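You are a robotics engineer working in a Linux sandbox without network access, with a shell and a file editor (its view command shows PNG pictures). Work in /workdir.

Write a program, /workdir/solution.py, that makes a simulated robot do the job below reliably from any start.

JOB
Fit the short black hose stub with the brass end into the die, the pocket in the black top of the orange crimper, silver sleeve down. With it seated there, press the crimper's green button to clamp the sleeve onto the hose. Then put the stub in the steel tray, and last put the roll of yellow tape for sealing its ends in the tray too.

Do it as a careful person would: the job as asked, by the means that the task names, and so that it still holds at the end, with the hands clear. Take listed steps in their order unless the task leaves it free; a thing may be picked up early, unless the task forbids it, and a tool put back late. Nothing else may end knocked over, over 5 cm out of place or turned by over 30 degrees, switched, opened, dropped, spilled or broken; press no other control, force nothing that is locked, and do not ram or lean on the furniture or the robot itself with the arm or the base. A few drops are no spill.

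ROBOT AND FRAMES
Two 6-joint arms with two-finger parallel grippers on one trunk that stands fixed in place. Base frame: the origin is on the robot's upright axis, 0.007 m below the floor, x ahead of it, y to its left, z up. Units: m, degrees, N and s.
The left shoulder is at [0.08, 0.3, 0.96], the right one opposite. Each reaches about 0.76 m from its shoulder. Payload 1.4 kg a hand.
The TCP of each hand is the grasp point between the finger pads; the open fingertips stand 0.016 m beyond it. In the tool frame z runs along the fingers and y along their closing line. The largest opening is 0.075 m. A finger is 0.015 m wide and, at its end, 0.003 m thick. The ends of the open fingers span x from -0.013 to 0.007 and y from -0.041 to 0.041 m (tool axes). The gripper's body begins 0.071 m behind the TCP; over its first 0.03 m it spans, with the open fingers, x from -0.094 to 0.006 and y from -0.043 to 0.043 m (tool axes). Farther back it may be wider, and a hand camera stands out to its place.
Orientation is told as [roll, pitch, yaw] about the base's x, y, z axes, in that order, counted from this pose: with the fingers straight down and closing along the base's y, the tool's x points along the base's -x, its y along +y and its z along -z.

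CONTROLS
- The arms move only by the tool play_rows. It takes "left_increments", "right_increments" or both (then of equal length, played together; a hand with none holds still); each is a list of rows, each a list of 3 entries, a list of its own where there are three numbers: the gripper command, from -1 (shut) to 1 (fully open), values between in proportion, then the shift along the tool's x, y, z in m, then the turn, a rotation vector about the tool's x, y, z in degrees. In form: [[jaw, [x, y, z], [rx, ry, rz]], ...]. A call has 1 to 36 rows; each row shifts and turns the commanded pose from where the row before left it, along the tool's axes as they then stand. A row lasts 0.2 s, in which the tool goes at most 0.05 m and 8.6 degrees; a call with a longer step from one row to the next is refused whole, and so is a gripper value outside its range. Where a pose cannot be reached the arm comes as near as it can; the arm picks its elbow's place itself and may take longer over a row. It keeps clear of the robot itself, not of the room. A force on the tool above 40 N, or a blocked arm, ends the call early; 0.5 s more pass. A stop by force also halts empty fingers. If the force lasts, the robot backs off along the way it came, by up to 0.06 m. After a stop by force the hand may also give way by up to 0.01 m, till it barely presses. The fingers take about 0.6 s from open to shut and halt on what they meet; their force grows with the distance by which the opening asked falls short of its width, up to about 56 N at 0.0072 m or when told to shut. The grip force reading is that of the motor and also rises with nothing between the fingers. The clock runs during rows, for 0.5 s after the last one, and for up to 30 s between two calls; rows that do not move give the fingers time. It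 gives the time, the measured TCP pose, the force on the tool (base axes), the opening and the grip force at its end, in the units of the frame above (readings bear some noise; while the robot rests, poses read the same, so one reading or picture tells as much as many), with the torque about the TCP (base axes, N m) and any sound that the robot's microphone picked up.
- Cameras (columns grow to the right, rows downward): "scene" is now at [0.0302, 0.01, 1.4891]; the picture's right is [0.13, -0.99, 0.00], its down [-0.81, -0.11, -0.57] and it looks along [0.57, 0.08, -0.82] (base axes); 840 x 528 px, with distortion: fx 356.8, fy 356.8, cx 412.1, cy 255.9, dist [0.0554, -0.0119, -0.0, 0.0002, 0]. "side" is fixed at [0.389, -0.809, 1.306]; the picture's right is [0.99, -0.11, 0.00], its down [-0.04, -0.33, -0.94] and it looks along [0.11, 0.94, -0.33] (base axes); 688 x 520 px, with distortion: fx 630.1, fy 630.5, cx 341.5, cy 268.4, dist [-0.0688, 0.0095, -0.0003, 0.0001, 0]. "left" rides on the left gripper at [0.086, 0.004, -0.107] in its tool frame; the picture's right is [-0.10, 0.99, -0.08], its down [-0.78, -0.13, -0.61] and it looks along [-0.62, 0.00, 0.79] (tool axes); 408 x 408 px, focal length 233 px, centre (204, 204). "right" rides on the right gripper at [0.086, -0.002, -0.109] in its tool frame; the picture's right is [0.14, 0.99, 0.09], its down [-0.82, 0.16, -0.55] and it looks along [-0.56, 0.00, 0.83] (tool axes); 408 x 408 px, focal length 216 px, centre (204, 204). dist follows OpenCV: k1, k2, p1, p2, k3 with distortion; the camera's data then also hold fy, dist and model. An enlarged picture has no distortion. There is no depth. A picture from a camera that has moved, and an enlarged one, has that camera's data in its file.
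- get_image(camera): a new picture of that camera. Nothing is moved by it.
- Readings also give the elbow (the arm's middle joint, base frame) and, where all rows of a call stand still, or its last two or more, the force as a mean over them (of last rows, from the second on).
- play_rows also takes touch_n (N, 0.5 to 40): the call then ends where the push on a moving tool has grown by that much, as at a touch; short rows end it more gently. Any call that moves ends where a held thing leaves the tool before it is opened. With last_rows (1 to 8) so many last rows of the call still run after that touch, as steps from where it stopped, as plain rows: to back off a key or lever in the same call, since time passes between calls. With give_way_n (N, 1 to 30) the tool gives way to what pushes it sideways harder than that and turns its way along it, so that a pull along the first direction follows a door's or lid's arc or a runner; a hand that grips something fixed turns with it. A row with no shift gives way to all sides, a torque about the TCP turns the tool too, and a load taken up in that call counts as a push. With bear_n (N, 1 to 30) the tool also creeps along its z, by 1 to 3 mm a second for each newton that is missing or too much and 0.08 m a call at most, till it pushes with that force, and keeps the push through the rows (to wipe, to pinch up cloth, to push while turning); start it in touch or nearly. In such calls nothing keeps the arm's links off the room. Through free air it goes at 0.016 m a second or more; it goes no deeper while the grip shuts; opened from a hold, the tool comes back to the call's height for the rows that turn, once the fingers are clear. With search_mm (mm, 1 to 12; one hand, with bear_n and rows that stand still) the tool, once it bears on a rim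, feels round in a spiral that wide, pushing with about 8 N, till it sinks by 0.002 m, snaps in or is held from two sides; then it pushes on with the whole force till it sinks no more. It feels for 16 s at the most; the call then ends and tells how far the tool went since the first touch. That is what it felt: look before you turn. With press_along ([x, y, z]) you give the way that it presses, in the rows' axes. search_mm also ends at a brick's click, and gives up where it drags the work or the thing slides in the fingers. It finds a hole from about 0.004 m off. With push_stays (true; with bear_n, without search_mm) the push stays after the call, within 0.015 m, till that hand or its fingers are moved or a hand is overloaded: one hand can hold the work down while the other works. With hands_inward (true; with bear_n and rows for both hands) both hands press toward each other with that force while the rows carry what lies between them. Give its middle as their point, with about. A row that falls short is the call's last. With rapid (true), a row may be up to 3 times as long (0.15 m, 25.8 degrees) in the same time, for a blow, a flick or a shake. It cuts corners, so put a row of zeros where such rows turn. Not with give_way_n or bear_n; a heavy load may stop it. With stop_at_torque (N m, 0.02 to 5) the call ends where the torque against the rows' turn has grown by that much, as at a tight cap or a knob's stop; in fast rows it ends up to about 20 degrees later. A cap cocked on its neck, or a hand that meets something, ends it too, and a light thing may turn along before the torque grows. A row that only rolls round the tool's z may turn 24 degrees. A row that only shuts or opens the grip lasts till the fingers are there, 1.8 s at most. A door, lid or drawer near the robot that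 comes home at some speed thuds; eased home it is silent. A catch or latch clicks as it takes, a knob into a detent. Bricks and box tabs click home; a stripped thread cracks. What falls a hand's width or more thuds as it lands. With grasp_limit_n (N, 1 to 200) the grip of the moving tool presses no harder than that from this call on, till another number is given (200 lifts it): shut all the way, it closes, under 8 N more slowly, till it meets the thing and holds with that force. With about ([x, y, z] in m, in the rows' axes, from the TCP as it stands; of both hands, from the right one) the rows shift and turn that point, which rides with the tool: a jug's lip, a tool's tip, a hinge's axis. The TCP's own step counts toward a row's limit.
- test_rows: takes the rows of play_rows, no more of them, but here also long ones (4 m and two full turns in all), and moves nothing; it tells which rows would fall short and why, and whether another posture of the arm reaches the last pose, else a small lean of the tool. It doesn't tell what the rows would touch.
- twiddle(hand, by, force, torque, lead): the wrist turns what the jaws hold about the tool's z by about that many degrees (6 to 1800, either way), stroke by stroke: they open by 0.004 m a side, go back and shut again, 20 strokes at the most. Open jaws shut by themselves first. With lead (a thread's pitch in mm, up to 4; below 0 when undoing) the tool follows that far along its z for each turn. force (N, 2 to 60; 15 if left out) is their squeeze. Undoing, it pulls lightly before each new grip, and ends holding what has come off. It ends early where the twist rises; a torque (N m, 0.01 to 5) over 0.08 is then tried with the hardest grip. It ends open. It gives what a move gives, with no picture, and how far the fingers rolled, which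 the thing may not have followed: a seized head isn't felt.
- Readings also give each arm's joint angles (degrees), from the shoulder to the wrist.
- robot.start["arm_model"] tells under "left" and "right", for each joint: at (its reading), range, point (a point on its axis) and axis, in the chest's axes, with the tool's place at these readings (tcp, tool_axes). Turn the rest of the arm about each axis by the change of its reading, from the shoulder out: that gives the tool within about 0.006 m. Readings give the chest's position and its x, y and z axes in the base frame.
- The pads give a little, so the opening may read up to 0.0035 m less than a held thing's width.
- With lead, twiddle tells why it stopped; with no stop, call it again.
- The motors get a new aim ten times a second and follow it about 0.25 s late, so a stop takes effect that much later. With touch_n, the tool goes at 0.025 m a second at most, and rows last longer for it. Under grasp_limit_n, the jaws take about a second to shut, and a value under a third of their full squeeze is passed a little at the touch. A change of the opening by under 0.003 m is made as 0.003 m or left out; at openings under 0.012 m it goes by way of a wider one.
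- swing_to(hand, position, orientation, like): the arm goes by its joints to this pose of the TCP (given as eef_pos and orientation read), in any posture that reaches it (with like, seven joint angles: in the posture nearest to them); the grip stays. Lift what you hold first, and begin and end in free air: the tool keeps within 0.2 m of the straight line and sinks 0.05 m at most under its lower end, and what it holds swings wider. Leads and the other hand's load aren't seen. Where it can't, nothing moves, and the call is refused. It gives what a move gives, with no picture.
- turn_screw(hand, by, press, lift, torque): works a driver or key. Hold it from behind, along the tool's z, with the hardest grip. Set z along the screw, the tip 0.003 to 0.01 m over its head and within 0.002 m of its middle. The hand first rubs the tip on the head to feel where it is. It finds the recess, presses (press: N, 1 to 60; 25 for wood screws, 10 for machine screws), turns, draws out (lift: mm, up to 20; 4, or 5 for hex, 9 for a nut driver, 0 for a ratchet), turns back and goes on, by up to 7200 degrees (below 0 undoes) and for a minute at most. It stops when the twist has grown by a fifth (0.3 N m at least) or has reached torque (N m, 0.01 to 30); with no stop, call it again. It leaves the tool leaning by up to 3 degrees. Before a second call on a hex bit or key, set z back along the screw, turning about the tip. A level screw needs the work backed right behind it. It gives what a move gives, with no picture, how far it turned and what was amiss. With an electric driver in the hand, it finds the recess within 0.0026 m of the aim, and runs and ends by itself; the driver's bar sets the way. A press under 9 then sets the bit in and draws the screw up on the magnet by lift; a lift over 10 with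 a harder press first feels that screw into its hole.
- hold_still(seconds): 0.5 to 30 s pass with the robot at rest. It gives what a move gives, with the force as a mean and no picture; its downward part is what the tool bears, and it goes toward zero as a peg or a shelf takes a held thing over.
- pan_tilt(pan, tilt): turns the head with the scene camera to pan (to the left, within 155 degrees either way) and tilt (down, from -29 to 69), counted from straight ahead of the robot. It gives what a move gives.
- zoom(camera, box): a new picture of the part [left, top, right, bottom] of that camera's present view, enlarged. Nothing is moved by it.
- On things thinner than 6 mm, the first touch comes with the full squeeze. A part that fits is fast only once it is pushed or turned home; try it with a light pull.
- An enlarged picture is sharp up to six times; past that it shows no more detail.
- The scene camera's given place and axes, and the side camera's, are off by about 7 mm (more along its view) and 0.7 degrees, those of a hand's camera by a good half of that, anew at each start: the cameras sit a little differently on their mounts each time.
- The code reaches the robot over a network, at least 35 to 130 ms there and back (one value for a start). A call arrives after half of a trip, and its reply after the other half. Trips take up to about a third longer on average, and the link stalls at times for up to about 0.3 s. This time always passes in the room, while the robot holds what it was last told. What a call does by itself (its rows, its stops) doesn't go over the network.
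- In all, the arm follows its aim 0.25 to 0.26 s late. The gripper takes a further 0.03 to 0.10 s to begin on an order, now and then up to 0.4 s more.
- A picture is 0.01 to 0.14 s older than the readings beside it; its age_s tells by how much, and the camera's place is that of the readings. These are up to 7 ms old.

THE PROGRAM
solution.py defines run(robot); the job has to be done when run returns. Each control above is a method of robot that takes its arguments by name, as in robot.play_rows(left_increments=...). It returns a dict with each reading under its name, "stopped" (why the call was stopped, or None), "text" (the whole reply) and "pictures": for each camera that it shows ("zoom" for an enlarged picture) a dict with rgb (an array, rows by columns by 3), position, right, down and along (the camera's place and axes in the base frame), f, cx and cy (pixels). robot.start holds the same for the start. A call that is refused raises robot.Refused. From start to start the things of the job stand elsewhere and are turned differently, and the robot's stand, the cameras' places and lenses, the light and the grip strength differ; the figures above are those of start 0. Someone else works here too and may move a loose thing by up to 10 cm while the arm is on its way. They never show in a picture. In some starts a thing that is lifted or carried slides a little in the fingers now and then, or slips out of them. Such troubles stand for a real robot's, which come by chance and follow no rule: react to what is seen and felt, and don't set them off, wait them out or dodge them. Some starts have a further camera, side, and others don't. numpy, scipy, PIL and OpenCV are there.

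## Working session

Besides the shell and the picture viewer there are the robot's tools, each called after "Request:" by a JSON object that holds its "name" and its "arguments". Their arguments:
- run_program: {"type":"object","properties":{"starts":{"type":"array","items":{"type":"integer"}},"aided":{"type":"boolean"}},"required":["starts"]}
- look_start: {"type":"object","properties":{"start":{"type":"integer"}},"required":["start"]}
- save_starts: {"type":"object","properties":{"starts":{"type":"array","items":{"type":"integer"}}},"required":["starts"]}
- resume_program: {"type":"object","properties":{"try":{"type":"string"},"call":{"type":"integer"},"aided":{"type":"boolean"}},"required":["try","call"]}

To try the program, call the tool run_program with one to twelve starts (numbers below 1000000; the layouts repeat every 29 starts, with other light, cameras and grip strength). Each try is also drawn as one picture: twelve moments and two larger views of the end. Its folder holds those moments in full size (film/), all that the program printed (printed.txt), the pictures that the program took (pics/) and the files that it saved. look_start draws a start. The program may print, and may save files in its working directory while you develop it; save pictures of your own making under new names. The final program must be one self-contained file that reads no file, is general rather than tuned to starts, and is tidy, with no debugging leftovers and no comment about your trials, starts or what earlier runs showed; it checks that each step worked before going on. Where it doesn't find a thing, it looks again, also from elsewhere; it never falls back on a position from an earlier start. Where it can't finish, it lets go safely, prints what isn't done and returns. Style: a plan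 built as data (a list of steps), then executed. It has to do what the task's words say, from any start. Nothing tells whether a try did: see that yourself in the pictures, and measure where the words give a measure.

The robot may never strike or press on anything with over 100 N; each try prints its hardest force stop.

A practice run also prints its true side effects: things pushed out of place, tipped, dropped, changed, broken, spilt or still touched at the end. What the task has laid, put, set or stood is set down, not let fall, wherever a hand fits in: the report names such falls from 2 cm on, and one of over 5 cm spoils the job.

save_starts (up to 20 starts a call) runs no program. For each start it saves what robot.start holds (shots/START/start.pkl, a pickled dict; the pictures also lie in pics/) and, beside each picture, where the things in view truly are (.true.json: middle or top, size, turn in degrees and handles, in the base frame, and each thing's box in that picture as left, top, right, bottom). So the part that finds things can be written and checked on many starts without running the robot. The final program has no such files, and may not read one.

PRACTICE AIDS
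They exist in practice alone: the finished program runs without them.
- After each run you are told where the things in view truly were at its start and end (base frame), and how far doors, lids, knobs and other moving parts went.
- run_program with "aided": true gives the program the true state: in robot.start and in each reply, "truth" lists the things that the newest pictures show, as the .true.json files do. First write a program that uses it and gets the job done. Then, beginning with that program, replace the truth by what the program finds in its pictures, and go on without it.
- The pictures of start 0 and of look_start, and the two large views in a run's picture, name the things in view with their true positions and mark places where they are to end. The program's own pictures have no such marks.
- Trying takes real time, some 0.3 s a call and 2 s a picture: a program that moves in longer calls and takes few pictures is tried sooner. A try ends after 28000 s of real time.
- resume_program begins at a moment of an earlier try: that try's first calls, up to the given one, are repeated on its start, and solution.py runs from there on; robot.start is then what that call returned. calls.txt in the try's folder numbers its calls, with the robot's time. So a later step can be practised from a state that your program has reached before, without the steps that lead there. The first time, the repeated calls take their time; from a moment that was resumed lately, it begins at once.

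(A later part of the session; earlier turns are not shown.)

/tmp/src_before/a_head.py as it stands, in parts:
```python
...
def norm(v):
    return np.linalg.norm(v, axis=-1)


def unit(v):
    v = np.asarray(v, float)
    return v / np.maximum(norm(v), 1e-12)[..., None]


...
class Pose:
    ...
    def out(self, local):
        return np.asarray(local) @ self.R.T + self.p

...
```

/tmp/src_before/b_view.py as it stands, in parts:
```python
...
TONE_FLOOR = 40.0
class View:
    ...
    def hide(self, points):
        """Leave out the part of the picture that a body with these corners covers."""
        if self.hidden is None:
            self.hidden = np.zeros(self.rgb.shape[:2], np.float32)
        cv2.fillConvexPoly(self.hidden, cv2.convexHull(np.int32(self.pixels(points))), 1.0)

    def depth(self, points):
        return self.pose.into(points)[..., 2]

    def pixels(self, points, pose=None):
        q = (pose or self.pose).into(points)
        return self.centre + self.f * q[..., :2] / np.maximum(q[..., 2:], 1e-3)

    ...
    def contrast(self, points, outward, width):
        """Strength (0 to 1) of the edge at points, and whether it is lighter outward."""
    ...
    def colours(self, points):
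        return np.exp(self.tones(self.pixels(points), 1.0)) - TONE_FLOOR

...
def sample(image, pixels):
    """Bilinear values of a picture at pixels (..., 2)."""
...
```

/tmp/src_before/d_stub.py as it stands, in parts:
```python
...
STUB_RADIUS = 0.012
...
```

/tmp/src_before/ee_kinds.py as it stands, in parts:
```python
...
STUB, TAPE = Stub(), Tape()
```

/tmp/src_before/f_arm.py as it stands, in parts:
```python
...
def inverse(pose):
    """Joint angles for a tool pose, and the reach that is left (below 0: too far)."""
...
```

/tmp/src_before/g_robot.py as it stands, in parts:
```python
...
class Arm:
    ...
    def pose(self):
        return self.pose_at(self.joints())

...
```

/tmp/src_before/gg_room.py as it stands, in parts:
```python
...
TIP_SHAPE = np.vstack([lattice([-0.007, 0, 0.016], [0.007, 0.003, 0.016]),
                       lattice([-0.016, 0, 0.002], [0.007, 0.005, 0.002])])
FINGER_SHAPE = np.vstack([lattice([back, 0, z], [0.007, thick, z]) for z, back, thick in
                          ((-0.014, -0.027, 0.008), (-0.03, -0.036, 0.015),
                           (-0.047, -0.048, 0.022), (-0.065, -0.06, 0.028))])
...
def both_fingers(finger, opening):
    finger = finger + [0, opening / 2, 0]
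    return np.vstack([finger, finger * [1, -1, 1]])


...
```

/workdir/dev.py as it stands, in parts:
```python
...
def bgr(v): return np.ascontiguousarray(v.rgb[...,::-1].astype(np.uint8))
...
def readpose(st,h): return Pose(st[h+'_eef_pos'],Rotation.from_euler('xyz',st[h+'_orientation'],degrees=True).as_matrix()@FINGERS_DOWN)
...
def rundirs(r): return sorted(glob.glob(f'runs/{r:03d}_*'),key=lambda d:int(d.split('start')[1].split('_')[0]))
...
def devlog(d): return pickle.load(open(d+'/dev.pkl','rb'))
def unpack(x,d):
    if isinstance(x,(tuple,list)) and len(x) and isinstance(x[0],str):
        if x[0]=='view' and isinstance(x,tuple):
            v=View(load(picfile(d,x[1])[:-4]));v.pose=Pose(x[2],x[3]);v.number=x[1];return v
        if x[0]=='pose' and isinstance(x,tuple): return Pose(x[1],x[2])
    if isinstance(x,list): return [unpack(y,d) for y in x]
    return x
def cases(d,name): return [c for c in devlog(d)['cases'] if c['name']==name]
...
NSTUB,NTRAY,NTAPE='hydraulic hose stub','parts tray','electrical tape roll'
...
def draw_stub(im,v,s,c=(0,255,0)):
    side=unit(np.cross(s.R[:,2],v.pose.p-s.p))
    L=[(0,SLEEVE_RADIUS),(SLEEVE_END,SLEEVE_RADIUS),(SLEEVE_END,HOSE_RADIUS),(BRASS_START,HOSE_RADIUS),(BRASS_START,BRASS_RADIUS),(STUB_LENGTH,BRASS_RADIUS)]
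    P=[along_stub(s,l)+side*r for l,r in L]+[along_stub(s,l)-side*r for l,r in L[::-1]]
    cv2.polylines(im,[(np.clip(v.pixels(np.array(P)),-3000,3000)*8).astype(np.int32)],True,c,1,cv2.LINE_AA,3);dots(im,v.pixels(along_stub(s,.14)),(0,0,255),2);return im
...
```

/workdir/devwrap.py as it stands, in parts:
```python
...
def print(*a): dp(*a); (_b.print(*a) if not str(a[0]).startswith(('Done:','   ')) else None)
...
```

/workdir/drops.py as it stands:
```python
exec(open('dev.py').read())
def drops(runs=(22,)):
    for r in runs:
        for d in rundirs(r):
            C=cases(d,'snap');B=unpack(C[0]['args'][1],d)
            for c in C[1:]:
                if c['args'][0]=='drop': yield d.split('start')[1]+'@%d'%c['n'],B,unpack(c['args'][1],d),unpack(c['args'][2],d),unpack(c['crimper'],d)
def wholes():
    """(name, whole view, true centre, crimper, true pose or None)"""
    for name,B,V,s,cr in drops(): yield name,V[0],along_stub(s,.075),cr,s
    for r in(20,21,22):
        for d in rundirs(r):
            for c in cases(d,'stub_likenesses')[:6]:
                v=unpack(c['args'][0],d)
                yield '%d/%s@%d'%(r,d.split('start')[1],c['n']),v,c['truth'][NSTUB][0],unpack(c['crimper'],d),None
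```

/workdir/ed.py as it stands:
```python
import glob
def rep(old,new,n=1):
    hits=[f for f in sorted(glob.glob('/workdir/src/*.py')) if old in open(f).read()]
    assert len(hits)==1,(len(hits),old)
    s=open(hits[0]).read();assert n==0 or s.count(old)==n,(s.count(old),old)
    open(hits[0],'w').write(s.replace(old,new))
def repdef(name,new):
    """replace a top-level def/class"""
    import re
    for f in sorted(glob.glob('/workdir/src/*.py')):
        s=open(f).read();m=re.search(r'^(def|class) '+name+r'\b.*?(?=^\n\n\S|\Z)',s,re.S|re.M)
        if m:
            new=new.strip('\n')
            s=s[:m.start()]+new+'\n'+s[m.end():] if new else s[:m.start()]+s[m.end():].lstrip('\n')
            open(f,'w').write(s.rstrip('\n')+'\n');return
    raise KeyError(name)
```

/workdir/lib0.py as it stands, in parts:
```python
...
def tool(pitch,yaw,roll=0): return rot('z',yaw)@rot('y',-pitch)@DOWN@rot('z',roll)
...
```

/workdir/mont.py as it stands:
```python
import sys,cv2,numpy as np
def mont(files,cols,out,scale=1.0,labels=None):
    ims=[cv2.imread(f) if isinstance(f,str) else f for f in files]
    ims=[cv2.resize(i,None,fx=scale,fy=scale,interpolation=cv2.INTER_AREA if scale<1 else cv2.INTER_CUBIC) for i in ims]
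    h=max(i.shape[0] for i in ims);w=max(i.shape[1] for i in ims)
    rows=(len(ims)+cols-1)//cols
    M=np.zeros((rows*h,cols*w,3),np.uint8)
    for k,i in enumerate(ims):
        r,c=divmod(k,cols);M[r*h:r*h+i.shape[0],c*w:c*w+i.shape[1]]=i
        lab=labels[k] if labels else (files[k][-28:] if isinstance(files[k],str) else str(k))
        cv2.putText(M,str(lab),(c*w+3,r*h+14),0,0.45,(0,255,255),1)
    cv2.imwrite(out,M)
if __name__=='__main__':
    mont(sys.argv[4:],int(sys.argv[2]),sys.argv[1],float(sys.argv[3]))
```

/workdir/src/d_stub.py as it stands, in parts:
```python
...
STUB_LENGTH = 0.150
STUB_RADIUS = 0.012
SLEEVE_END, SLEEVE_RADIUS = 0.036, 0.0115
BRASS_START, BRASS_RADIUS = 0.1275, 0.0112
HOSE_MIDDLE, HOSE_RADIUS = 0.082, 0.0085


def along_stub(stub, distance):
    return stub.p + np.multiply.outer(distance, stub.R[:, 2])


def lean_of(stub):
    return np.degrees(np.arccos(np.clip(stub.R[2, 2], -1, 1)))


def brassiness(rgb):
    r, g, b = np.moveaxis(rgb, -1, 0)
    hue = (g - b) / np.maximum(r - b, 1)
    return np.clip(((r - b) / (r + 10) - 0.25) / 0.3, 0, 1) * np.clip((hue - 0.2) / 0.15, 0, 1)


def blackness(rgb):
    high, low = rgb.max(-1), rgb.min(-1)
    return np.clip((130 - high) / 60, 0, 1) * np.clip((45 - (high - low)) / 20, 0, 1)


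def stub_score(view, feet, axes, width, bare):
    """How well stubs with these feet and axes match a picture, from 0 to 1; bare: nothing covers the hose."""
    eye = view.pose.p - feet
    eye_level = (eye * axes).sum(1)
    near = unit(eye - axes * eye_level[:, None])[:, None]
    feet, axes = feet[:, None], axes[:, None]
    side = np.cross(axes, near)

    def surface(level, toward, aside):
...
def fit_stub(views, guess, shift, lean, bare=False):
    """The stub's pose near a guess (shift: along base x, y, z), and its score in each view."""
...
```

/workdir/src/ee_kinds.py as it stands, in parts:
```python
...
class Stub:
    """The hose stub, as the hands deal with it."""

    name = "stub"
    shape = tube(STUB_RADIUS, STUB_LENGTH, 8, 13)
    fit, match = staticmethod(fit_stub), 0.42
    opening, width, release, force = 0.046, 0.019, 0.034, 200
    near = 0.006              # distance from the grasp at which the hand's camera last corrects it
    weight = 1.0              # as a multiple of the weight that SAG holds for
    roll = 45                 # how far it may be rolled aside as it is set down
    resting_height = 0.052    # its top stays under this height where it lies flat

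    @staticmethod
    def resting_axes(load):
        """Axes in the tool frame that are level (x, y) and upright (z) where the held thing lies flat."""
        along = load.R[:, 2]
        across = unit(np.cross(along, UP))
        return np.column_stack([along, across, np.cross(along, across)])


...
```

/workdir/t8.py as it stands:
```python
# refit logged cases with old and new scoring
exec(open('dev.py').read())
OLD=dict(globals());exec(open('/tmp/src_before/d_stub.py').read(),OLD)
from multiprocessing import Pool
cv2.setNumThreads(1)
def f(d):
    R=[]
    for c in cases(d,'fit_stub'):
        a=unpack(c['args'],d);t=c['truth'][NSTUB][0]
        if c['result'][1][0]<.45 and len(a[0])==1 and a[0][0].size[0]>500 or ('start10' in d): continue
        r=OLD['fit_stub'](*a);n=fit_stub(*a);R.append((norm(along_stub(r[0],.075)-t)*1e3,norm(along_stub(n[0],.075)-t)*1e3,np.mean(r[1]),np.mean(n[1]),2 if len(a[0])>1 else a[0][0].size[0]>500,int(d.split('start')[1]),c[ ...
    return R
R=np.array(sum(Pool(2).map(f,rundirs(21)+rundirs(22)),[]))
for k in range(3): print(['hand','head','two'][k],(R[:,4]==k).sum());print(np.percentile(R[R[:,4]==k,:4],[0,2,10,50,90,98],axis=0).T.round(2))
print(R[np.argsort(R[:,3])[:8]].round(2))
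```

View /workdir/v/a.png

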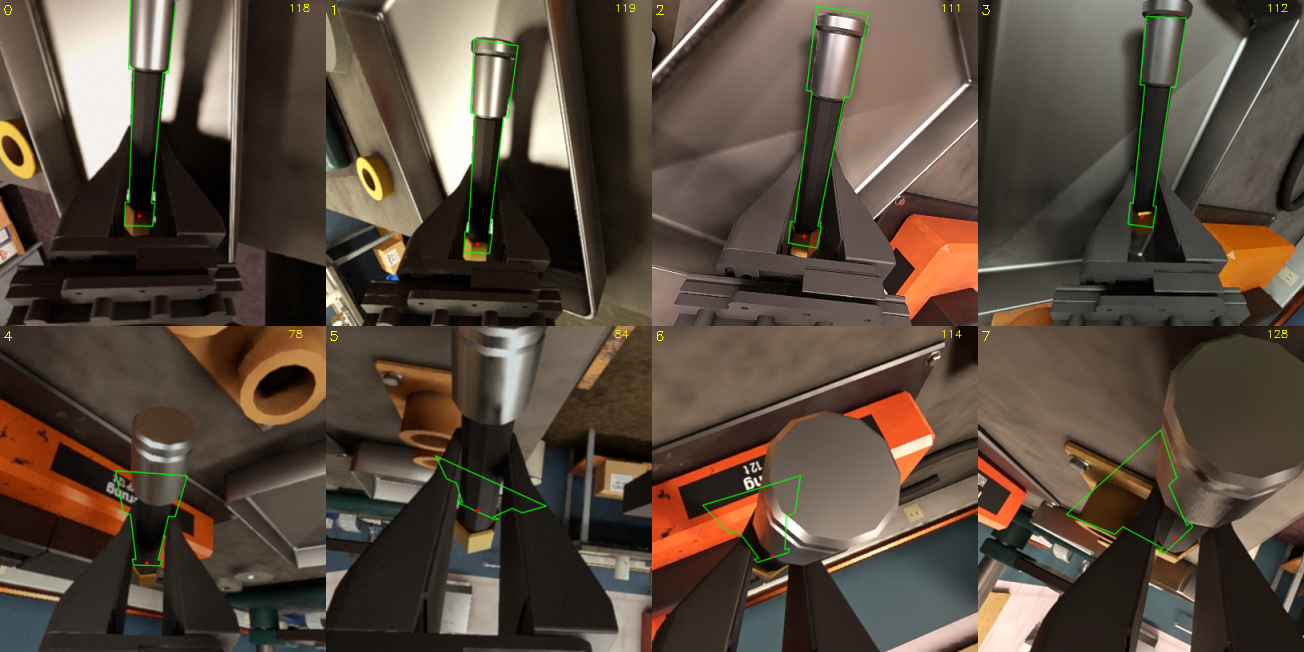

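```bash
cd /workdir && cat > t.py <<'E'
exec(open('dev.py').read())
for s,a,b in((16,111,121),(9,113,122),(1,106,114),(0,108,118)):
    d=f'runs/021_start{s}';print(s)
    for n,c,args,r in devlog(d)['log']:
        if a<=n<=b and 'right_increments' in args:
            T={t['name']:t for t in r['truth']};t=T.get(NSTUB,{});P=readpose(r,'right');sh=P.R@np.sum([x[1] for x in args['right_increments']],0)
            print(' ',n,'cmd dz %.0f'%(sh[2]*1e3),'z %.0f'%(P.p[2]*1e3),'F',r['right_force'],'stub',t.get('centre'),t.get('tilt'),t.get('foot_top_z'),'tray',T.get(NTRAY,{}).get('foot_top_z'),'y.z %.2f'%P.R[2,1])
E
python3 t.py
```

```text
16
  111 cmd dz -1 z 962 F [-3.9, -4.9, -1.0] stub [0.497, 0.182, 0.949] 94 [0.926, 0.971] tray [0.88, 0.915] y.z -0.58
  115 cmd dz -12 z 949 F [3.6, 3.4, 1.0] stub [0.497, 0.181, 0.936] 94 [0.915, 0.958] tray [0.88, 0.915] y.z -0.57
  116 cmd dz -31 z 922 F [-4.5, -5.0, -0.1] stub [0.496, 0.182, 0.91] 93 [0.889, 0.93] tray [0.88, 0.915] y.z -0.55
  117 cmd dz -16 z 921 F [-7.0, -8.5, 0.8] stub [0.497, 0.183, 0.91] 93 [0.89, 0.931] tray [0.88, 0.915] y.z -0.55
  119 cmd dz 16 z 922 F [2.2, 3.0, 2.6] stub [0.497, 0.183, 0.91] 93 [0.889, 0.931] tray [0.88, 0.915] y.z -0.55
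  120 cmd dz 0 z 928 F [0.3, -0.2, 0.0] stub [0.515, 0.244, 0.896] 90 [0.879, 0.913] tray [0.88, 0.915] y.z -0.56
  121 cmd dz 68 z 975 F [-1.0, -0.7, -2.6] stub [0.514, 0.24, 0.896] 91 [0.878, 0.913] tray [0.88, 0.915] y.z -0.55
9
  115 cmd dz -10 z 932 F [-4.4, -6.1, -2.0] stub [0.477, 0.198, 0.936] 88 [0.916, 0.956] tray [0.879, 0.914] y.z -0.61
  116 cmd dz 2 z 933 F [-8.2, -12.7, -2.9] stub [0.478, 0.199, 0.937] 88 [0.917, 0.957] tray [0.879, 0.914] y.z -0.62
  117 cmd dz -30 z 905 F [-3.6, -5.4, -1.8] stub [0.479, 0.2, 0.908] 87 [0.888, 0.929] tray [0.879, 0.914] y.z -0.59
  118 cmd dz -16 z 903 F [-4.8, -6.0, 0.5] stub [0.48, 0.202, 0.907] 87 [0.886, 0.927] tray [0.879, 0.914] y.z -0.60
  120 cmd dz 9 z 903 F [0.8, 1.2, 1.6] stub [0.48, 0.202, 0.907] 87 [0.887, 0.927] tray [0.879, 0.914] y.z -0.60
  121 cmd dz 0 z 909 F [0.8, 1.8, 0.8] stub [0.499, 0.257, 0.895] 90 [0.879, 0.91] tray [0.879, 0.914] y.z -0.61
  122 cmd dz 67 z 960 F [4.5, 5.8, 0.4] stub [0.499, 0.257, 0.895] 90 [0.878, 0.911] tray [0.879, 0.914] y.z -0.60
1
  108 cmd dz -8 z 950 F [-3.3, -4.4, -2.7] stub [0.445, 0.16, 0.947] 92 [0.927, 0.967] tray [0.889, 0.924] y.z 0.43
  109 cmd dz -32 z 924 F [-1.1, -1.8, 0.3] stub [0.444, 0.159, 0.922] 91 [0.903, 0.94] tray [0.889, 0.924] y.z 0.41
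  110 cmd dz -16 z 916 F [-0.3, -0.7, 1.6] stub [0.446, 0.161, 0.915] 91 [0.896, 0.933] tray [0.889, 0.924] y.z 0.41
  112 cmd dz 11 z 917 F [3.4, 4.4, 1.9] stub [0.446, 0.161, 0.915] 91 [0.896, 0.933] tray [0.889, 0.924] y.z 0.41
  113 cmd dz 0 z 921 F [-1.8, -0.5, -1.0] stub [0.462, 0.168, 0.904] 91 [0.887, 0.922] tray [0.889, 0.924] y.z 0.42
  114 cmd dz 67 z 972 F [0.1, 0.1, -3.1] stub [0.459, 0.167, 0.905] 90 [0.888, 0.922] tray [0.889, 0.924] y.z 0.40
0
  108 cmd dz -33 z 949 F [3.6, 5.2, 1.7] stub [0.462, 0.105, 0.95] 94 [0.928, 0.972] tray [0.887, 0.922] y.z -0.34
  112 cmd dz -10 z 936 F [-2.0, -3.1, -0.1] stub [0.461, 0.105, 0.938] 93 [0.917, 0.959] tray [0.887, 0.922] y.z -0.32
  113 cmd dz 6 z 938 F [-4.1, -5.0, -2.9] stub [0.463, 0.106, 0.94] 94 [0.918, 0.961] tray [0.887, 0.922] y.z -0.33
  114 cmd dz -30 z 914 F [-2.6, -3.9, -1.8] stub [0.462, 0.106, 0.915] 93 [0.895, 0.935] tray [0.887, 0.922] y.z -0.29
  115 cmd dz -20 z 909 F [-3.4, -4.1, 2.6] stub [0.463, 0.108, 0.911] 92 [0.891, 0.93] tray [0.887, 0.922] y.z -0.29
  117 cmd dz 14 z 909 F [0.0, 1.6, 0.7] stub [0.462, 0.107, 0.911] 92 [0.891, 0.93] tray [0.887, 0.922] y.z -0.28
  118 cmd dz 0 z 912 F [-0.6, -0.6, -0.4] stub [0.464, 0.11, 0.903] 90 [0.888, 0.917] tray [0.887, 0.922] y.z -0.29
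```

```bash
cd /workdir && cat > t.py <<'E'
exec(open('drops.py').read())
def strip(v,s):
    side=unit(np.cross(s.R[:,2],v.pose.p-s.p));l,w=np.meshgrid(np.arange(-.008,.06,.00025),np.arange(-.016,.01601,.00025))
    return sample(v.rgb,v.pixels(along_stub(s,l)+w[...,None]*side))
def show(im,t):
    im=np.ascontiguousarray(im[...,::-1].astype(np.uint8))
    for r in(-11.5,-8.5,8.5,11.5): im[int(64+r*4),::6]=(0,255,0)
    for l in(0,36): im[::6,32+4*l]=(0,255,0)
    return im
A=[]
for d in rundirs(21)[:6]:
    c=[c for c in cases(d,'fit_stub') if c['args'][2]==[.004,.004,.001]]
    c=max(c,key=lambda c:c['result'][1][0]);A.append(show(strip(unpack(c['args'],d)[0][0],unpack(c['result'],d)[0]),d))
for k in(-1,0):
  for d in rundirs(21)[:6]:
    c=[c for c in cases(d,'fit_stub') if c['args'][2]==.004][k];A.append(show(strip(unpack(c['args'],d)[0][0],unpack(c['result'],d)[0]),d))
mont([A[i+6*j] for i in range(6) for j in range(3)],3,'v/a.png',1.4)
E
python3 t.py
```

```text
(no output)
```

View /workdir/v/a.png

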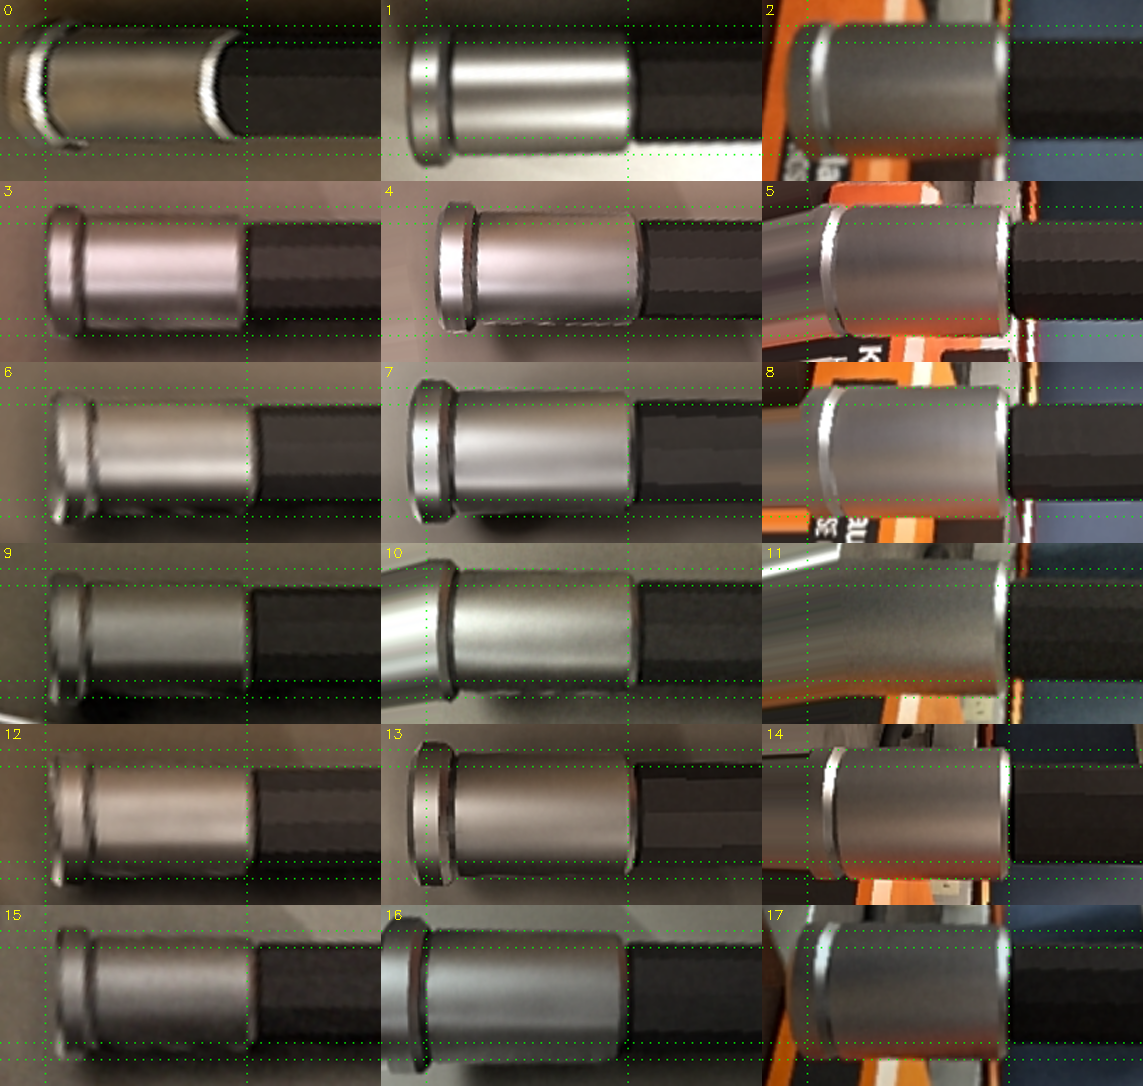

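```bash
cd /workdir && cat > t.py <<'E'
from ed import *
rep('SLEEVE_END, SLEEVE_RADIUS = 0.036, 0.0115','SLEEVE_END, SLEEVE_RADIUS, CRIMPED_RADIUS = 0.036, 0.0116, 0.0099')
repdef('stub_score','''
class StubsInView:
    """What a picture shows where stubs with these feet and axes would be; width is that of the edges sought."""

    def __init__(self, view, feet, axes, width):
        eye = view.pose.p - feet
        self.view, self.width = view, width
        self.eye_level = (eye * axes).sum(1)
        near = eye - axes * self.eye_level[:, None]
        self.broadside = norm(near) / norm(eye - axes * HOSE_MIDDLE)
        self.feet, self.axes, self.near = feet[:, None], axes[:, None], unit(near)[:, None]
        self.side = np.cross(self.axes, self.near)

    def surface(self, level, toward, aside):
        return self.feet + self.axes * level[..., None] + self.near * toward[..., None] + self.side * aside[..., None]

    def edges(self, points, outward, lighter_outward):
        strength, lighter = self.view.contrast(points, outward, self.width)
        return (strength * np.where(lighter, 1, 0.4) if lighter_outward else strength).mean(1)

    def flanks(self, start, end, radius, count, dark=False):
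        level, sign = np.repeat(np.linspace(start, end, count), 2), np.tile([-1.0, 1.0], count)
        return self.edges(self.surface(level, 0 * sign, radius * sign), self.side * sign[:, None], dark)

    def rim(self, level, from_above, from_below, light_side=0):
        radius = np.where(self.eye_level > level, from_above, from_below)[:, None]
        angle = np.radians([-35, -12, 12, 35])
        points = self.surface(np.full(4, level), radius * np.cos(angle), radius * np.sin(angle))
        return self.edges(points, self.axes * (light_side or 1), light_side != 0)

    def face(self, start, end, radius, count):
        level, angle = np.repeat(np.linspace(start, end, count), 2), np.tile([-0.6, 0.6], count)
        return self.view.colours(self.surface(level, radius * np.cos(angle), radius * np.sin(angle)))

    def sleeve_flanks(self):
        """How well the outlines of a plain sleeve and of a crimped one show."""
        return [self.flanks(0.008, SLEEVE_END - 0.003, radius, 4) for radius in (SLEEVE_RADIUS, CRIMPED_RADIUS)]


def stub_score(view, feet, axes, width, bare):
    """How well stubs with these feet and axes match a picture, from 0 to 1; bare: nothing covers the hose."""
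    stubs = StubsInView(view, feet, axes, width)
    edges = (0.32 * stubs.flanks(SLEEVE_END + 0.008, BRASS_START - 0.008, HOSE_RADIUS, 10, dark=True)
             + 0.11 * stubs.flanks(BRASS_START + 0.004, STUB_LENGTH - 0.004, BRASS_RADIUS, 3)
             + 0.10 * np.maximum(*stubs.sleeve_flanks())
             + 0.14 * stubs.rim(BRASS_START, BRASS_RADIUS, BRASS_RADIUS, light_side=1)
             + 0.08 * stubs.rim(STUB_LENGTH, -BRASS_RADIUS, BRASS_RADIUS)
             + 0.20 * stubs.rim(SLEEVE_END, HOSE_RADIUS, CRIMPED_RADIUS, light_side=-1)
             + 0.05 * stubs.rim(0.0, SLEEVE_RADIUS, -SLEEVE_RADIUS))
    nut = stubs.face(BRASS_START + 0.004, STUB_LENGTH - 0.004, BRASS_RADIUS, 3)
    hose = stubs.face(SLEEVE_END + 0.005 + width, BRASS_START - 0.005 - width, HOSE_RADIUS, 8)
    sleeve = stubs.face(0.018, SLEEVE_END - 0.004, CRIMPED_RADIUS, 2)
    brass = np.maximum(brassiness(nut), np.clip((nut[..., 1] - 225) / 30, 0, 0.8)).mean(1)
    uneven = np.clip(np.log(hose.max(-1) + TONE_FLOOR).reshape(-1, 8, 2).std(1).mean(1) - 0.04, 0, 0.2) * bare
    not_silver = np.maximum(brassiness(sleeve), blackness(1.2 * sleeve)).mean(1) * (axes[:, 2] < 0.7)
    colouring = (0.4 + 0.6 * blackness(hose).mean(1)) * (1 - 1.3 * uneven) * (1 - 0.3 * not_silver ** 2)
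    return (0.85 * edges + 0.15 * brass) * colouring * np.minimum(stubs.broadside / END_ON, 1)
''')
rep('HOSE_MIDDLE, HOSE_RADIUS = 0.082, 0.0085\n','HOSE_MIDDLE, HOSE_RADIUS = 0.082, 0.0085\nEND_ON = 0.45    # sine of the angle to the line of sight under which a picture tells little\n')
E
python3 t.py; python3 t8.py | head -15; cat > t12.py <<'E'
exec(open('dev.py').read())
for r in(20,21):
  for d in rundirs(r):
    J=cases(d,'jaw_travel');o=d[8:]+':'
    if not J: continue
    for c in cases(d,'fit_stub'):
        if c['args'][2]!=.004: continue
        a=unpack(c['args'],d);old=unpack(c['result'],d)[0];s,sc=fit_stub(a[0],old,.006,4.);v=a[0][0]
        p,q=StubsInView(v,s.p[None],s.R[None,:,2],.0006).sleeve_flanks()
        o+=' %s%+.2f(%.0f,%.0f/%d)'%('C' if c['n']>J[0]['n'] else 'p',(q-p)[0],(v.depth(along_stub(s,.085))-v.depth(along_stub(old,.085)))*1e3,lean_of(s),c['truth'][NSTUB][1]['tilt'])
    print(o)
E
python3 t12.py
```

```text
hand 498
[[ 0.13  1.88  2.86  5.07  9.37 15.88]
 [ 0.87  1.81  2.74  4.8   9.21 18.47]
 [ 0.25  0.44  0.56  0.64  0.69  0.72]
 [ 0.19  0.35  0.58  0.66  0.7   0.73]]
head 69
[[ 0.3   0.58  1.7   7.06 23.07 40.15]
 [ 0.36  0.66  1.86  7.51 22.54 34.6 ]
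 [ 0.29  0.33  0.4   0.61  0.71  0.72]
 [ 0.28  0.33  0.43  0.62  0.7   0.72]]
two 75
[[0.53 0.82 1.02 1.57 2.44 3.8 ]
 [0.57 0.94 1.16 1.68 2.33 2.64]
 [0.46 0.47 0.49 0.55 0.68 0.7 ]
 [0.47 0.48 0.49 0.55 0.7  0.71]]
_start2: p-0.33(0,0/1) p-0.34(-1,0/1) p-0.07(-2,8/9) C-0.40(6,13/7) C-0.33(3,80/82) C+0.12(1,84/87)
_start4: p-0.52(1,3/1) p-0.47(-0,2/1) p-0.39(-1,1/1) C+0.24(-0,2/0) C+0.47(1,92/92) C-0.20(5,88/91)
_start6: p-0.32(-0,1/0) p-0.29(0,1/0) p-0.35(-0,3/3) C+0.16(5,12/5) C-0.47(2,83/89) C-0.53(0,83/88) C-0.46(0,81/87)
_start11: p-0.47(-0,3/1) p-0.46(-0,2/1) p-0.29(0,0/1) C+0.46(-1,5/6) C+0.50(-0,89/88) C+0.27(-0,89/88)
_start12: p-0.22(-0,1/2) p-0.23(-0,1/2) p-0.30(-0,1/2) C+0.31(0,2/1) C+0.27(-1,84/84) C+0.38(1,82/83)
_start13: p-0.29(0,1/0) p-0.26(-0,1/0) p-0.25(0,11/7) C-0.10(2,9/6) C-0.10(0,92/92) C+0.24(12,84/91)
_start0: p-0.28(0,1/1) p-0.26(0,1/1) p-0.28(-1,1/1) C+0.24(0,1/0) C+0.46(-0,91/94) C+0.30(-0,88/92)
_start1: p-0.46(0,4/1) p-0.35(1,3/1) p-0.41(0,4/6) C+0.31(-1,5/5) C+0.59(-1,96/93) C+0.15(2,95/91)
_start3: p-0.44(0,2/2) p-0.43(0,2/2) p-0.30(-1,2/4) C+0.33(-1,2/4) C+0.16(0,87/88) C-0.45(1,89/92) C+0.10(0,90/92)
_start5: p-0.27(1,1/1) p-0.25(1,0/1) p-0.27(0,1/1) C+0.32(-1,0/0) C+0.56(-2,92/92) C+0.47(5,85/92)
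_start7: p-0.38(0,1/0) p-0.38(-0,2/0) p-0.28(-0,1/1) C+0.44(-0,1/0) C+0.32(-0,87/87) C+0.06(0,89/90) C+0.21(0,90/91)
_start8: p-0.24(0,1/1) p-0.31(-1,1/1) p-0.29(-0,2/3) C-0.24(3,1/8) C-0.53(4,89/95) C-0.34(0,86/94)
_start9: p-0.34(1,1/1) p-0.28(0,1/1) p-0.23(0,3/2) C+0.34(-0,0/3) C+0.55(-0,87/88) C+0.46(-0,87/87)
_start14: p+0.11(0,37/39) p-0.01(-0,37/39) p-0.14(-0,2/3) C+0.17(-0,1/1) C+0.34(0,89/92) C+0.31(0,86/90)
_start15: p-0.24(0,1/1) p-0.22(-0,2/1) p-0.17(0,0/2) C+0.27(0,2/0) C+0.22(0,91/92) C+0.25(1,88/89) C+0.18(1,85/88)
_start16: p-0.24(-0,2/1) p-0.23(-0,1/1) p-0.27(-1,2/2) C+0.15(-0,5/2) C-0.47(1,88/94) C-0.44(-1,85/93)
_start17: p-0.36(-1,1/1) p-0.34(-0,1/1) p-0.37(-1,1/1) C+0.19(-0,0/1) C-0.01(0,91/91) C+0.22(-0,90/91)
```

```bash
cd /workdir && cat > t12.py <<'E'
exec(open('dev.py').read())
A=[];E=[]
for r in(20,21):
  for d in rundirs(r):
    J=cases(d,'jaw_travel');o=d[8:]+':'
    if not J: continue
    M=[(c['n'],unpack(c['result'],d)) for c in cases(d,'fit_mount')];cam={n:a['camera'] for n,c,a,_ in devlog(d)['log'] if 'camera' in a}
    M={h:max((m for n,m in M if cam[n]==h),key=lambda m:m[1])[0] for h in('left','right')}
    for c in cases(d,'fit_stub'):
        if c['args'][2]!=.004: continue
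        a=unpack(c['args'],d);old=unpack(c['result'],d)[0];v=a[0][0];tool=v.pose@M[cam[c['n']]].inverse()
        for half in np.split(both_fingers(np.vstack([TIP_SHAPE,FINGER_SHAPE]),.013),2): v.hide(tool.out(half))
        s,sc=max((fit_stub([v],a[1],*p) for p in((.004,3),(.012,12))),key=lambda f:f[1][0])
        p,q=StubsInView(v,s.p[None],s.R[None,:,2],.0006).sleeve_flanks();C=c['n']>J[0]['n']
        L=tool.inverse()@s;ax=L.R[:,2];t=-L.p[0]/ax[0]
        o+=' %s%+.1f(%.0f/%.0f,%+.0f)'%('C' if C else 'p',(q-p)[0],t*1e3,(L.p+ax*t)[2]*1e3,lean_of(s)-c['truth'][NSTUB][1]['tilt'])
        if C and (q-p)[0]<.05: A.append(draw_stub((bgr(v)*(1-.5*v.hidden[...,None])+v.hidden[...,None]*[60,0,0]).astype(np.uint8),v,s))
    print(o)
if A: mont(A[:4],4,'v/a.png',.8)
E
python3 t12.py
```

```text
_start2: p-0.2(100/1,+3) p-0.3(98/4,-0) p-0.2(99/3,+1) C-0.4(68/17,+6) C-0.4(67/19,-3) C+0.2(59/33,-9)
_start4: p-0.5(91/-0,+2) p-0.5(91/-0,+2) p-0.3(92/-1,+1) C+0.1(83/4,+1) C-0.4(80/11,-6) C+0.4(81/11,-9)
_start6: p-0.3(94/-3,+1) p-0.3(94/-3,+1) p-0.4(94/-3,+0) C-0.1(87/5,+6) C-0.5(87/6,-6) C-0.5(87/6,-5) C-0.4(88/5,-7)
_start11: p-0.5(93/-0,+2) p-0.5(93/0,+1) p-0.3(92/1,-1) C+0.5(82/0,-1) C+0.5(81/1,+1) C+0.2(79/6,-4)
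_start12: p-0.2(90/0,-0) p-0.2(90/0,-0) p-0.3(90/0,-1) C+0.3(85/5,+1) C+0.3(85/6,-1) C+0.4(84/7,-2)
_start13: p-0.3(92/-0,+3) p-0.1(91/3,+2) p-0.3(91/3,+1) C+0.3(68/6,-0) C+0.3(59/23,-5) C+0.3(55/30,-10)
_start0: p-0.2(89/2,+0) p-0.2(89/2,+1) p-0.2(89/2,+1) C+0.2(85/2,+1) C-0.4(81/10,-11) C+0.3(84/4,-4)
_start1: p-0.5(91/1,+3) p-0.3(91/2,+2) p-0.4(92/1,-2) C+0.2(80/-1,+1) C+0.1(79/4,-0) C+0.1(79/4,-2)
_start3: p-0.4(92/1,-1) p-0.4(92/0,+0) p-0.3(92/0,-1) C+0.3(82/0,-2) C-0.4(79/9,-2) C-0.4(79/9,-2) C+0.3(76/15,-8)
_start5: p-0.3(92/-1,-0) p-0.3(92/-2,-0) p-0.3(92/-2,+0) C+0.3(86/1,+1) C+0.5(85/2,+0) C+0.4(83/10,-9)
_start7: p-0.4(89/1,+2) p-0.4(89/1,+2) p-0.3(90/0,-0) C+0.4(79/4,+1) C+0.2(78/9,-2) C+0.2(75/16,-8) C+0.2(75/16,-7)
_start8: p-0.3(90/2,-0) p-0.3(90/2,+0) p-0.3(90/2,-0) C+0.1(103/4,-3) C-0.5(101/10,-6) C+0.4(101/12,-11)
_start9: p-0.3(90/3,+1) p-0.3(90/4,+0) p-0.2(89/5,+1) C+0.4(84/-3,-3) C+0.5(82/0,-0) C+0.5(82/1,+0)
_start14: p+0.1(92/0,-2) p+0.1(92/-0,-2) p-0.1(92/-1,-1) C+0.2(91/2,-0) C+0.3(91/4,-3) C+0.2(88/9,-10)
_start15: p-0.2(91/2,+1) p-0.2(91/2,+1) p-0.2(91/3,-1) C+0.1(84/-0,+2) C+0.2(83/3,-1) C+0.3(84/4,-1) C+0.3(82/9,-7)
_start16: p-0.2(91/1,+1) p-0.2(91/1,+1) p-0.3(91/1,+0) C+0.2(81/0,+3) C-0.4(79/6,-6) C-0.4(79/6,-7)
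_start17: p+0.2(92/-1,+2) p-0.1(91/4,+6) p-0.1(91/2,+1) C+0.1(84/3,+0) C+0.4(85/1,+3) C+0.4(81/10,-7)
```

View /workdir/v/a.png

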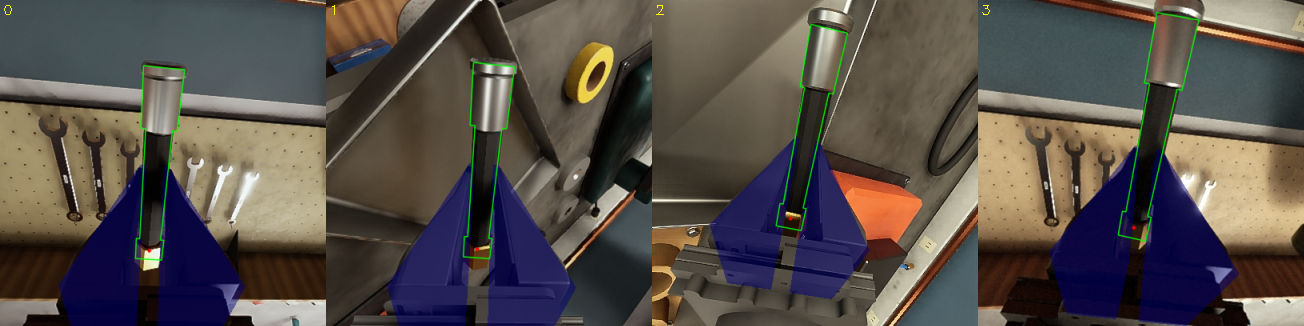

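```bash
cd /workdir && cat > t.py <<'E'
from ed import *
rep('''    def sleeve_flanks(self):
        """How well the outlines of a plain sleeve and of a crimped one show."""
        return [self.flanks(0.008, SLEEVE_END - 0.003, radius, 4) for radius in (SLEEVE_RADIUS, CRIMPED_RADIUS)]
''','''    def sleeve_flanks(self, radius):
        return self.flanks(COLLAR_END + 0.003, SLEEVE_END - 0.003, radius, 4)
''')
rep('''             + 0.10 * np.maximum(*stubs.sleeve_flanks())
''','''             + 0.11 * stubs.sleeve_flanks(STUB.sleeve_radius)
             + 0.04 * stubs.flanks(0.0015, COLLAR_END - 0.0015, STUB_RADIUS, 2)
''')
rep('edges = (0.32 *','edges = (0.29 *');rep('+ 0.11 * stubs.flanks(BRASS','+ 0.10 * stubs.flanks(BRASS');rep('+ 0.20 * stubs.rim','+ 0.19 * stubs.rim')
rep('STUB_RADIUS = 0.012\n','STUB_RADIUS = 0.012\nCOLLAR_END = 0.0055\n')
rep('''    resting_height = 0.052    # its top stays under this height where it lies flat
''','''    resting_height = 0.052    # its top stays under this height where it lies flat
    sleeve_radius = SLEEVE_RADIUS
''')
E
python3 t.py; cat > t12.py <<'E'
exec(open('dev.py').read())
A=[];E=[]
for r in(20,21):
  for d in rundirs(r):
    J=cases(d,'jaw_travel');o=d[8:]+':'
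    if not J: continue
    M=[(c['n'],unpack(c['result'],d)) for c in cases(d,'fit_mount')];cam={n:a['camera'] for n,c,a,_ in devlog(d)['log'] if 'camera' in a}
    M={h:max((m for n,m in M if cam[n]==h),key=lambda m:m[1])[0] for h in('left','right')};L=None;was=False
    for c in cases(d,'fit_stub'):
        if c['args'][2]!=.004: continue
        C=c['n']>J[0]['n'];STUB.sleeve_radius=CRIMPED_RADIUS if C else SLEEVE_RADIUS
        a=unpack(c['args'],d);v=a[0][0];tool=v.pose@M[cam[c['n']]].inverse()
        g=a[1] if L is None or C!=was else tool@L;was=C
        F=[fit_stub([v],g,*p) for p in((.004,3),(.012,12))];s,sc=F[int(F[1][1][0]>F[0][1][0]+.03)]
        L=tool.inverse()@s;ax=L.R[:,2];t=-L.p[0]/ax[0]
        o+=' %s(%.0f/%.0f/%.0f,%+.0f)'%('C' if C else 'p',t*1e3,(L.p+ax*t)[2]*1e3,np.degrees(np.arcsin(ax[2])),lean_of(s)-c['truth'][NSTUB][1]['tilt'])
    print(o)
E
python3 t12.py
```

```text
_start2: p(100/2/-9,+3) p(100/2/-9,+3) p(99/2/-10,-1) C(72/11/-5,+2) C(71/13/-5,+0) C(68/17/-6,-3)
_start4: p(91/0/-17,+1) p(91/-0/-17,+1) p(91/1/-18,-1) C(84/1/-14,+2) C(83/4/-13,+0) C(83/6/-17,-3)
_start6: p(94/-2/-17,+1) p(94/-3/-16,+1) p(94/-2/-17,+1) C(89/-1/-11,-0) C(89/2/-10,+1) C(89/1/-10,+1) C(87/8/-22,-8)
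_start11: p(92/2/-18,-0) p(92/2/-18,-0) p(92/2/-18,+1) C(82/1/-12,-0) C(81/2/-14,+0) C(81/2/-14,-0)
_start12: p(90/0/-15,-1) p(90/0/-15,-1) p(90/0/-15,-1) C(85/5/-13,+1) C(85/6/-14,-0) C(84/6/-15,-1)
_start13: p(91/2/-18,+1) p(91/3/-18,+1) p(91/2/-17,+0) C(67/7/-7,+0) C(67/8/-7,+0) C(59/22/-15,-7)
_start0: p(90/2/-18,-0) p(90/2/-19,+0) p(89/3/-19,-0) C(85/2/-11,+1) C(85/2/-12,-3) C(85/2/-12,-3)
_start1: p(91/2/-17,+2) p(91/2/-17,+2) p(91/2/-17,-1) C(80/-1/-10,+0) C(80/1/-9,+2) C(80/1/-9,+2)
_start3: p(92/1/-16,-1) p(92/1/-16,-1) p(92/0/-15,-1) C(80/4/-10,+1) C(80/7/-12,+0) C(79/8/-13,-1) C(79/8/-13,-2)
_start5: p(92/-2/-16,+0) p(92/-2/-16,+0) p(92/-2/-17,+0) C(86/1/-10,+1) C(86/2/-11,-0) C(85/4/-14,-3)
_start7: p(89/2/-16,+1) p(89/2/-16,+1) p(89/1/-16,-0) C(81/2/-10,+1) C(80/5/-13,-0) C(80/7/-12,+1) C(79/9/-14,-1)
_start8: p(90/2/-17,-0) p(90/2/-17,-0) p(90/3/-16,-1) C(103/5/-7,-4) C(102/9/-12,-6) C(102/9/-12,-7)
_start9: p(90/3/-17,+0) p(90/4/-18,-0) p(89/5/-18,+1) C(82/0/-11,+0) C(82/0/-11,-0) C(82/1/-11,-0)
_start14: p(92/0/-11,-1) p(92/0/-12,-2) p(92/-1/-10,-1) C(91/2/-11,+0) C(91/4/-14,-3) C(91/4/-15,-4)
_start15: p(91/2/-18,+0) p(91/2/-18,+0) p(91/3/-19,-1) C(84/-0/-11,+2) C(83/2/-12,-1) C(85/3/-16,-1) C(85/4/-18,-3)
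_start16: p(91/1/-17,+1) p(91/1/-17,+1) p(91/1/-17,+1) C(81/0/-14,+2) C(81/3/-15,-5) C(80/5/-17,-6)
_start17: p(91/2/-18,-0) p(91/1/-17,-0) p(92/0/-16,+1) C(84/2/-11,-1) C(83/4/-12,-1) C(83/4/-12,-1)
```

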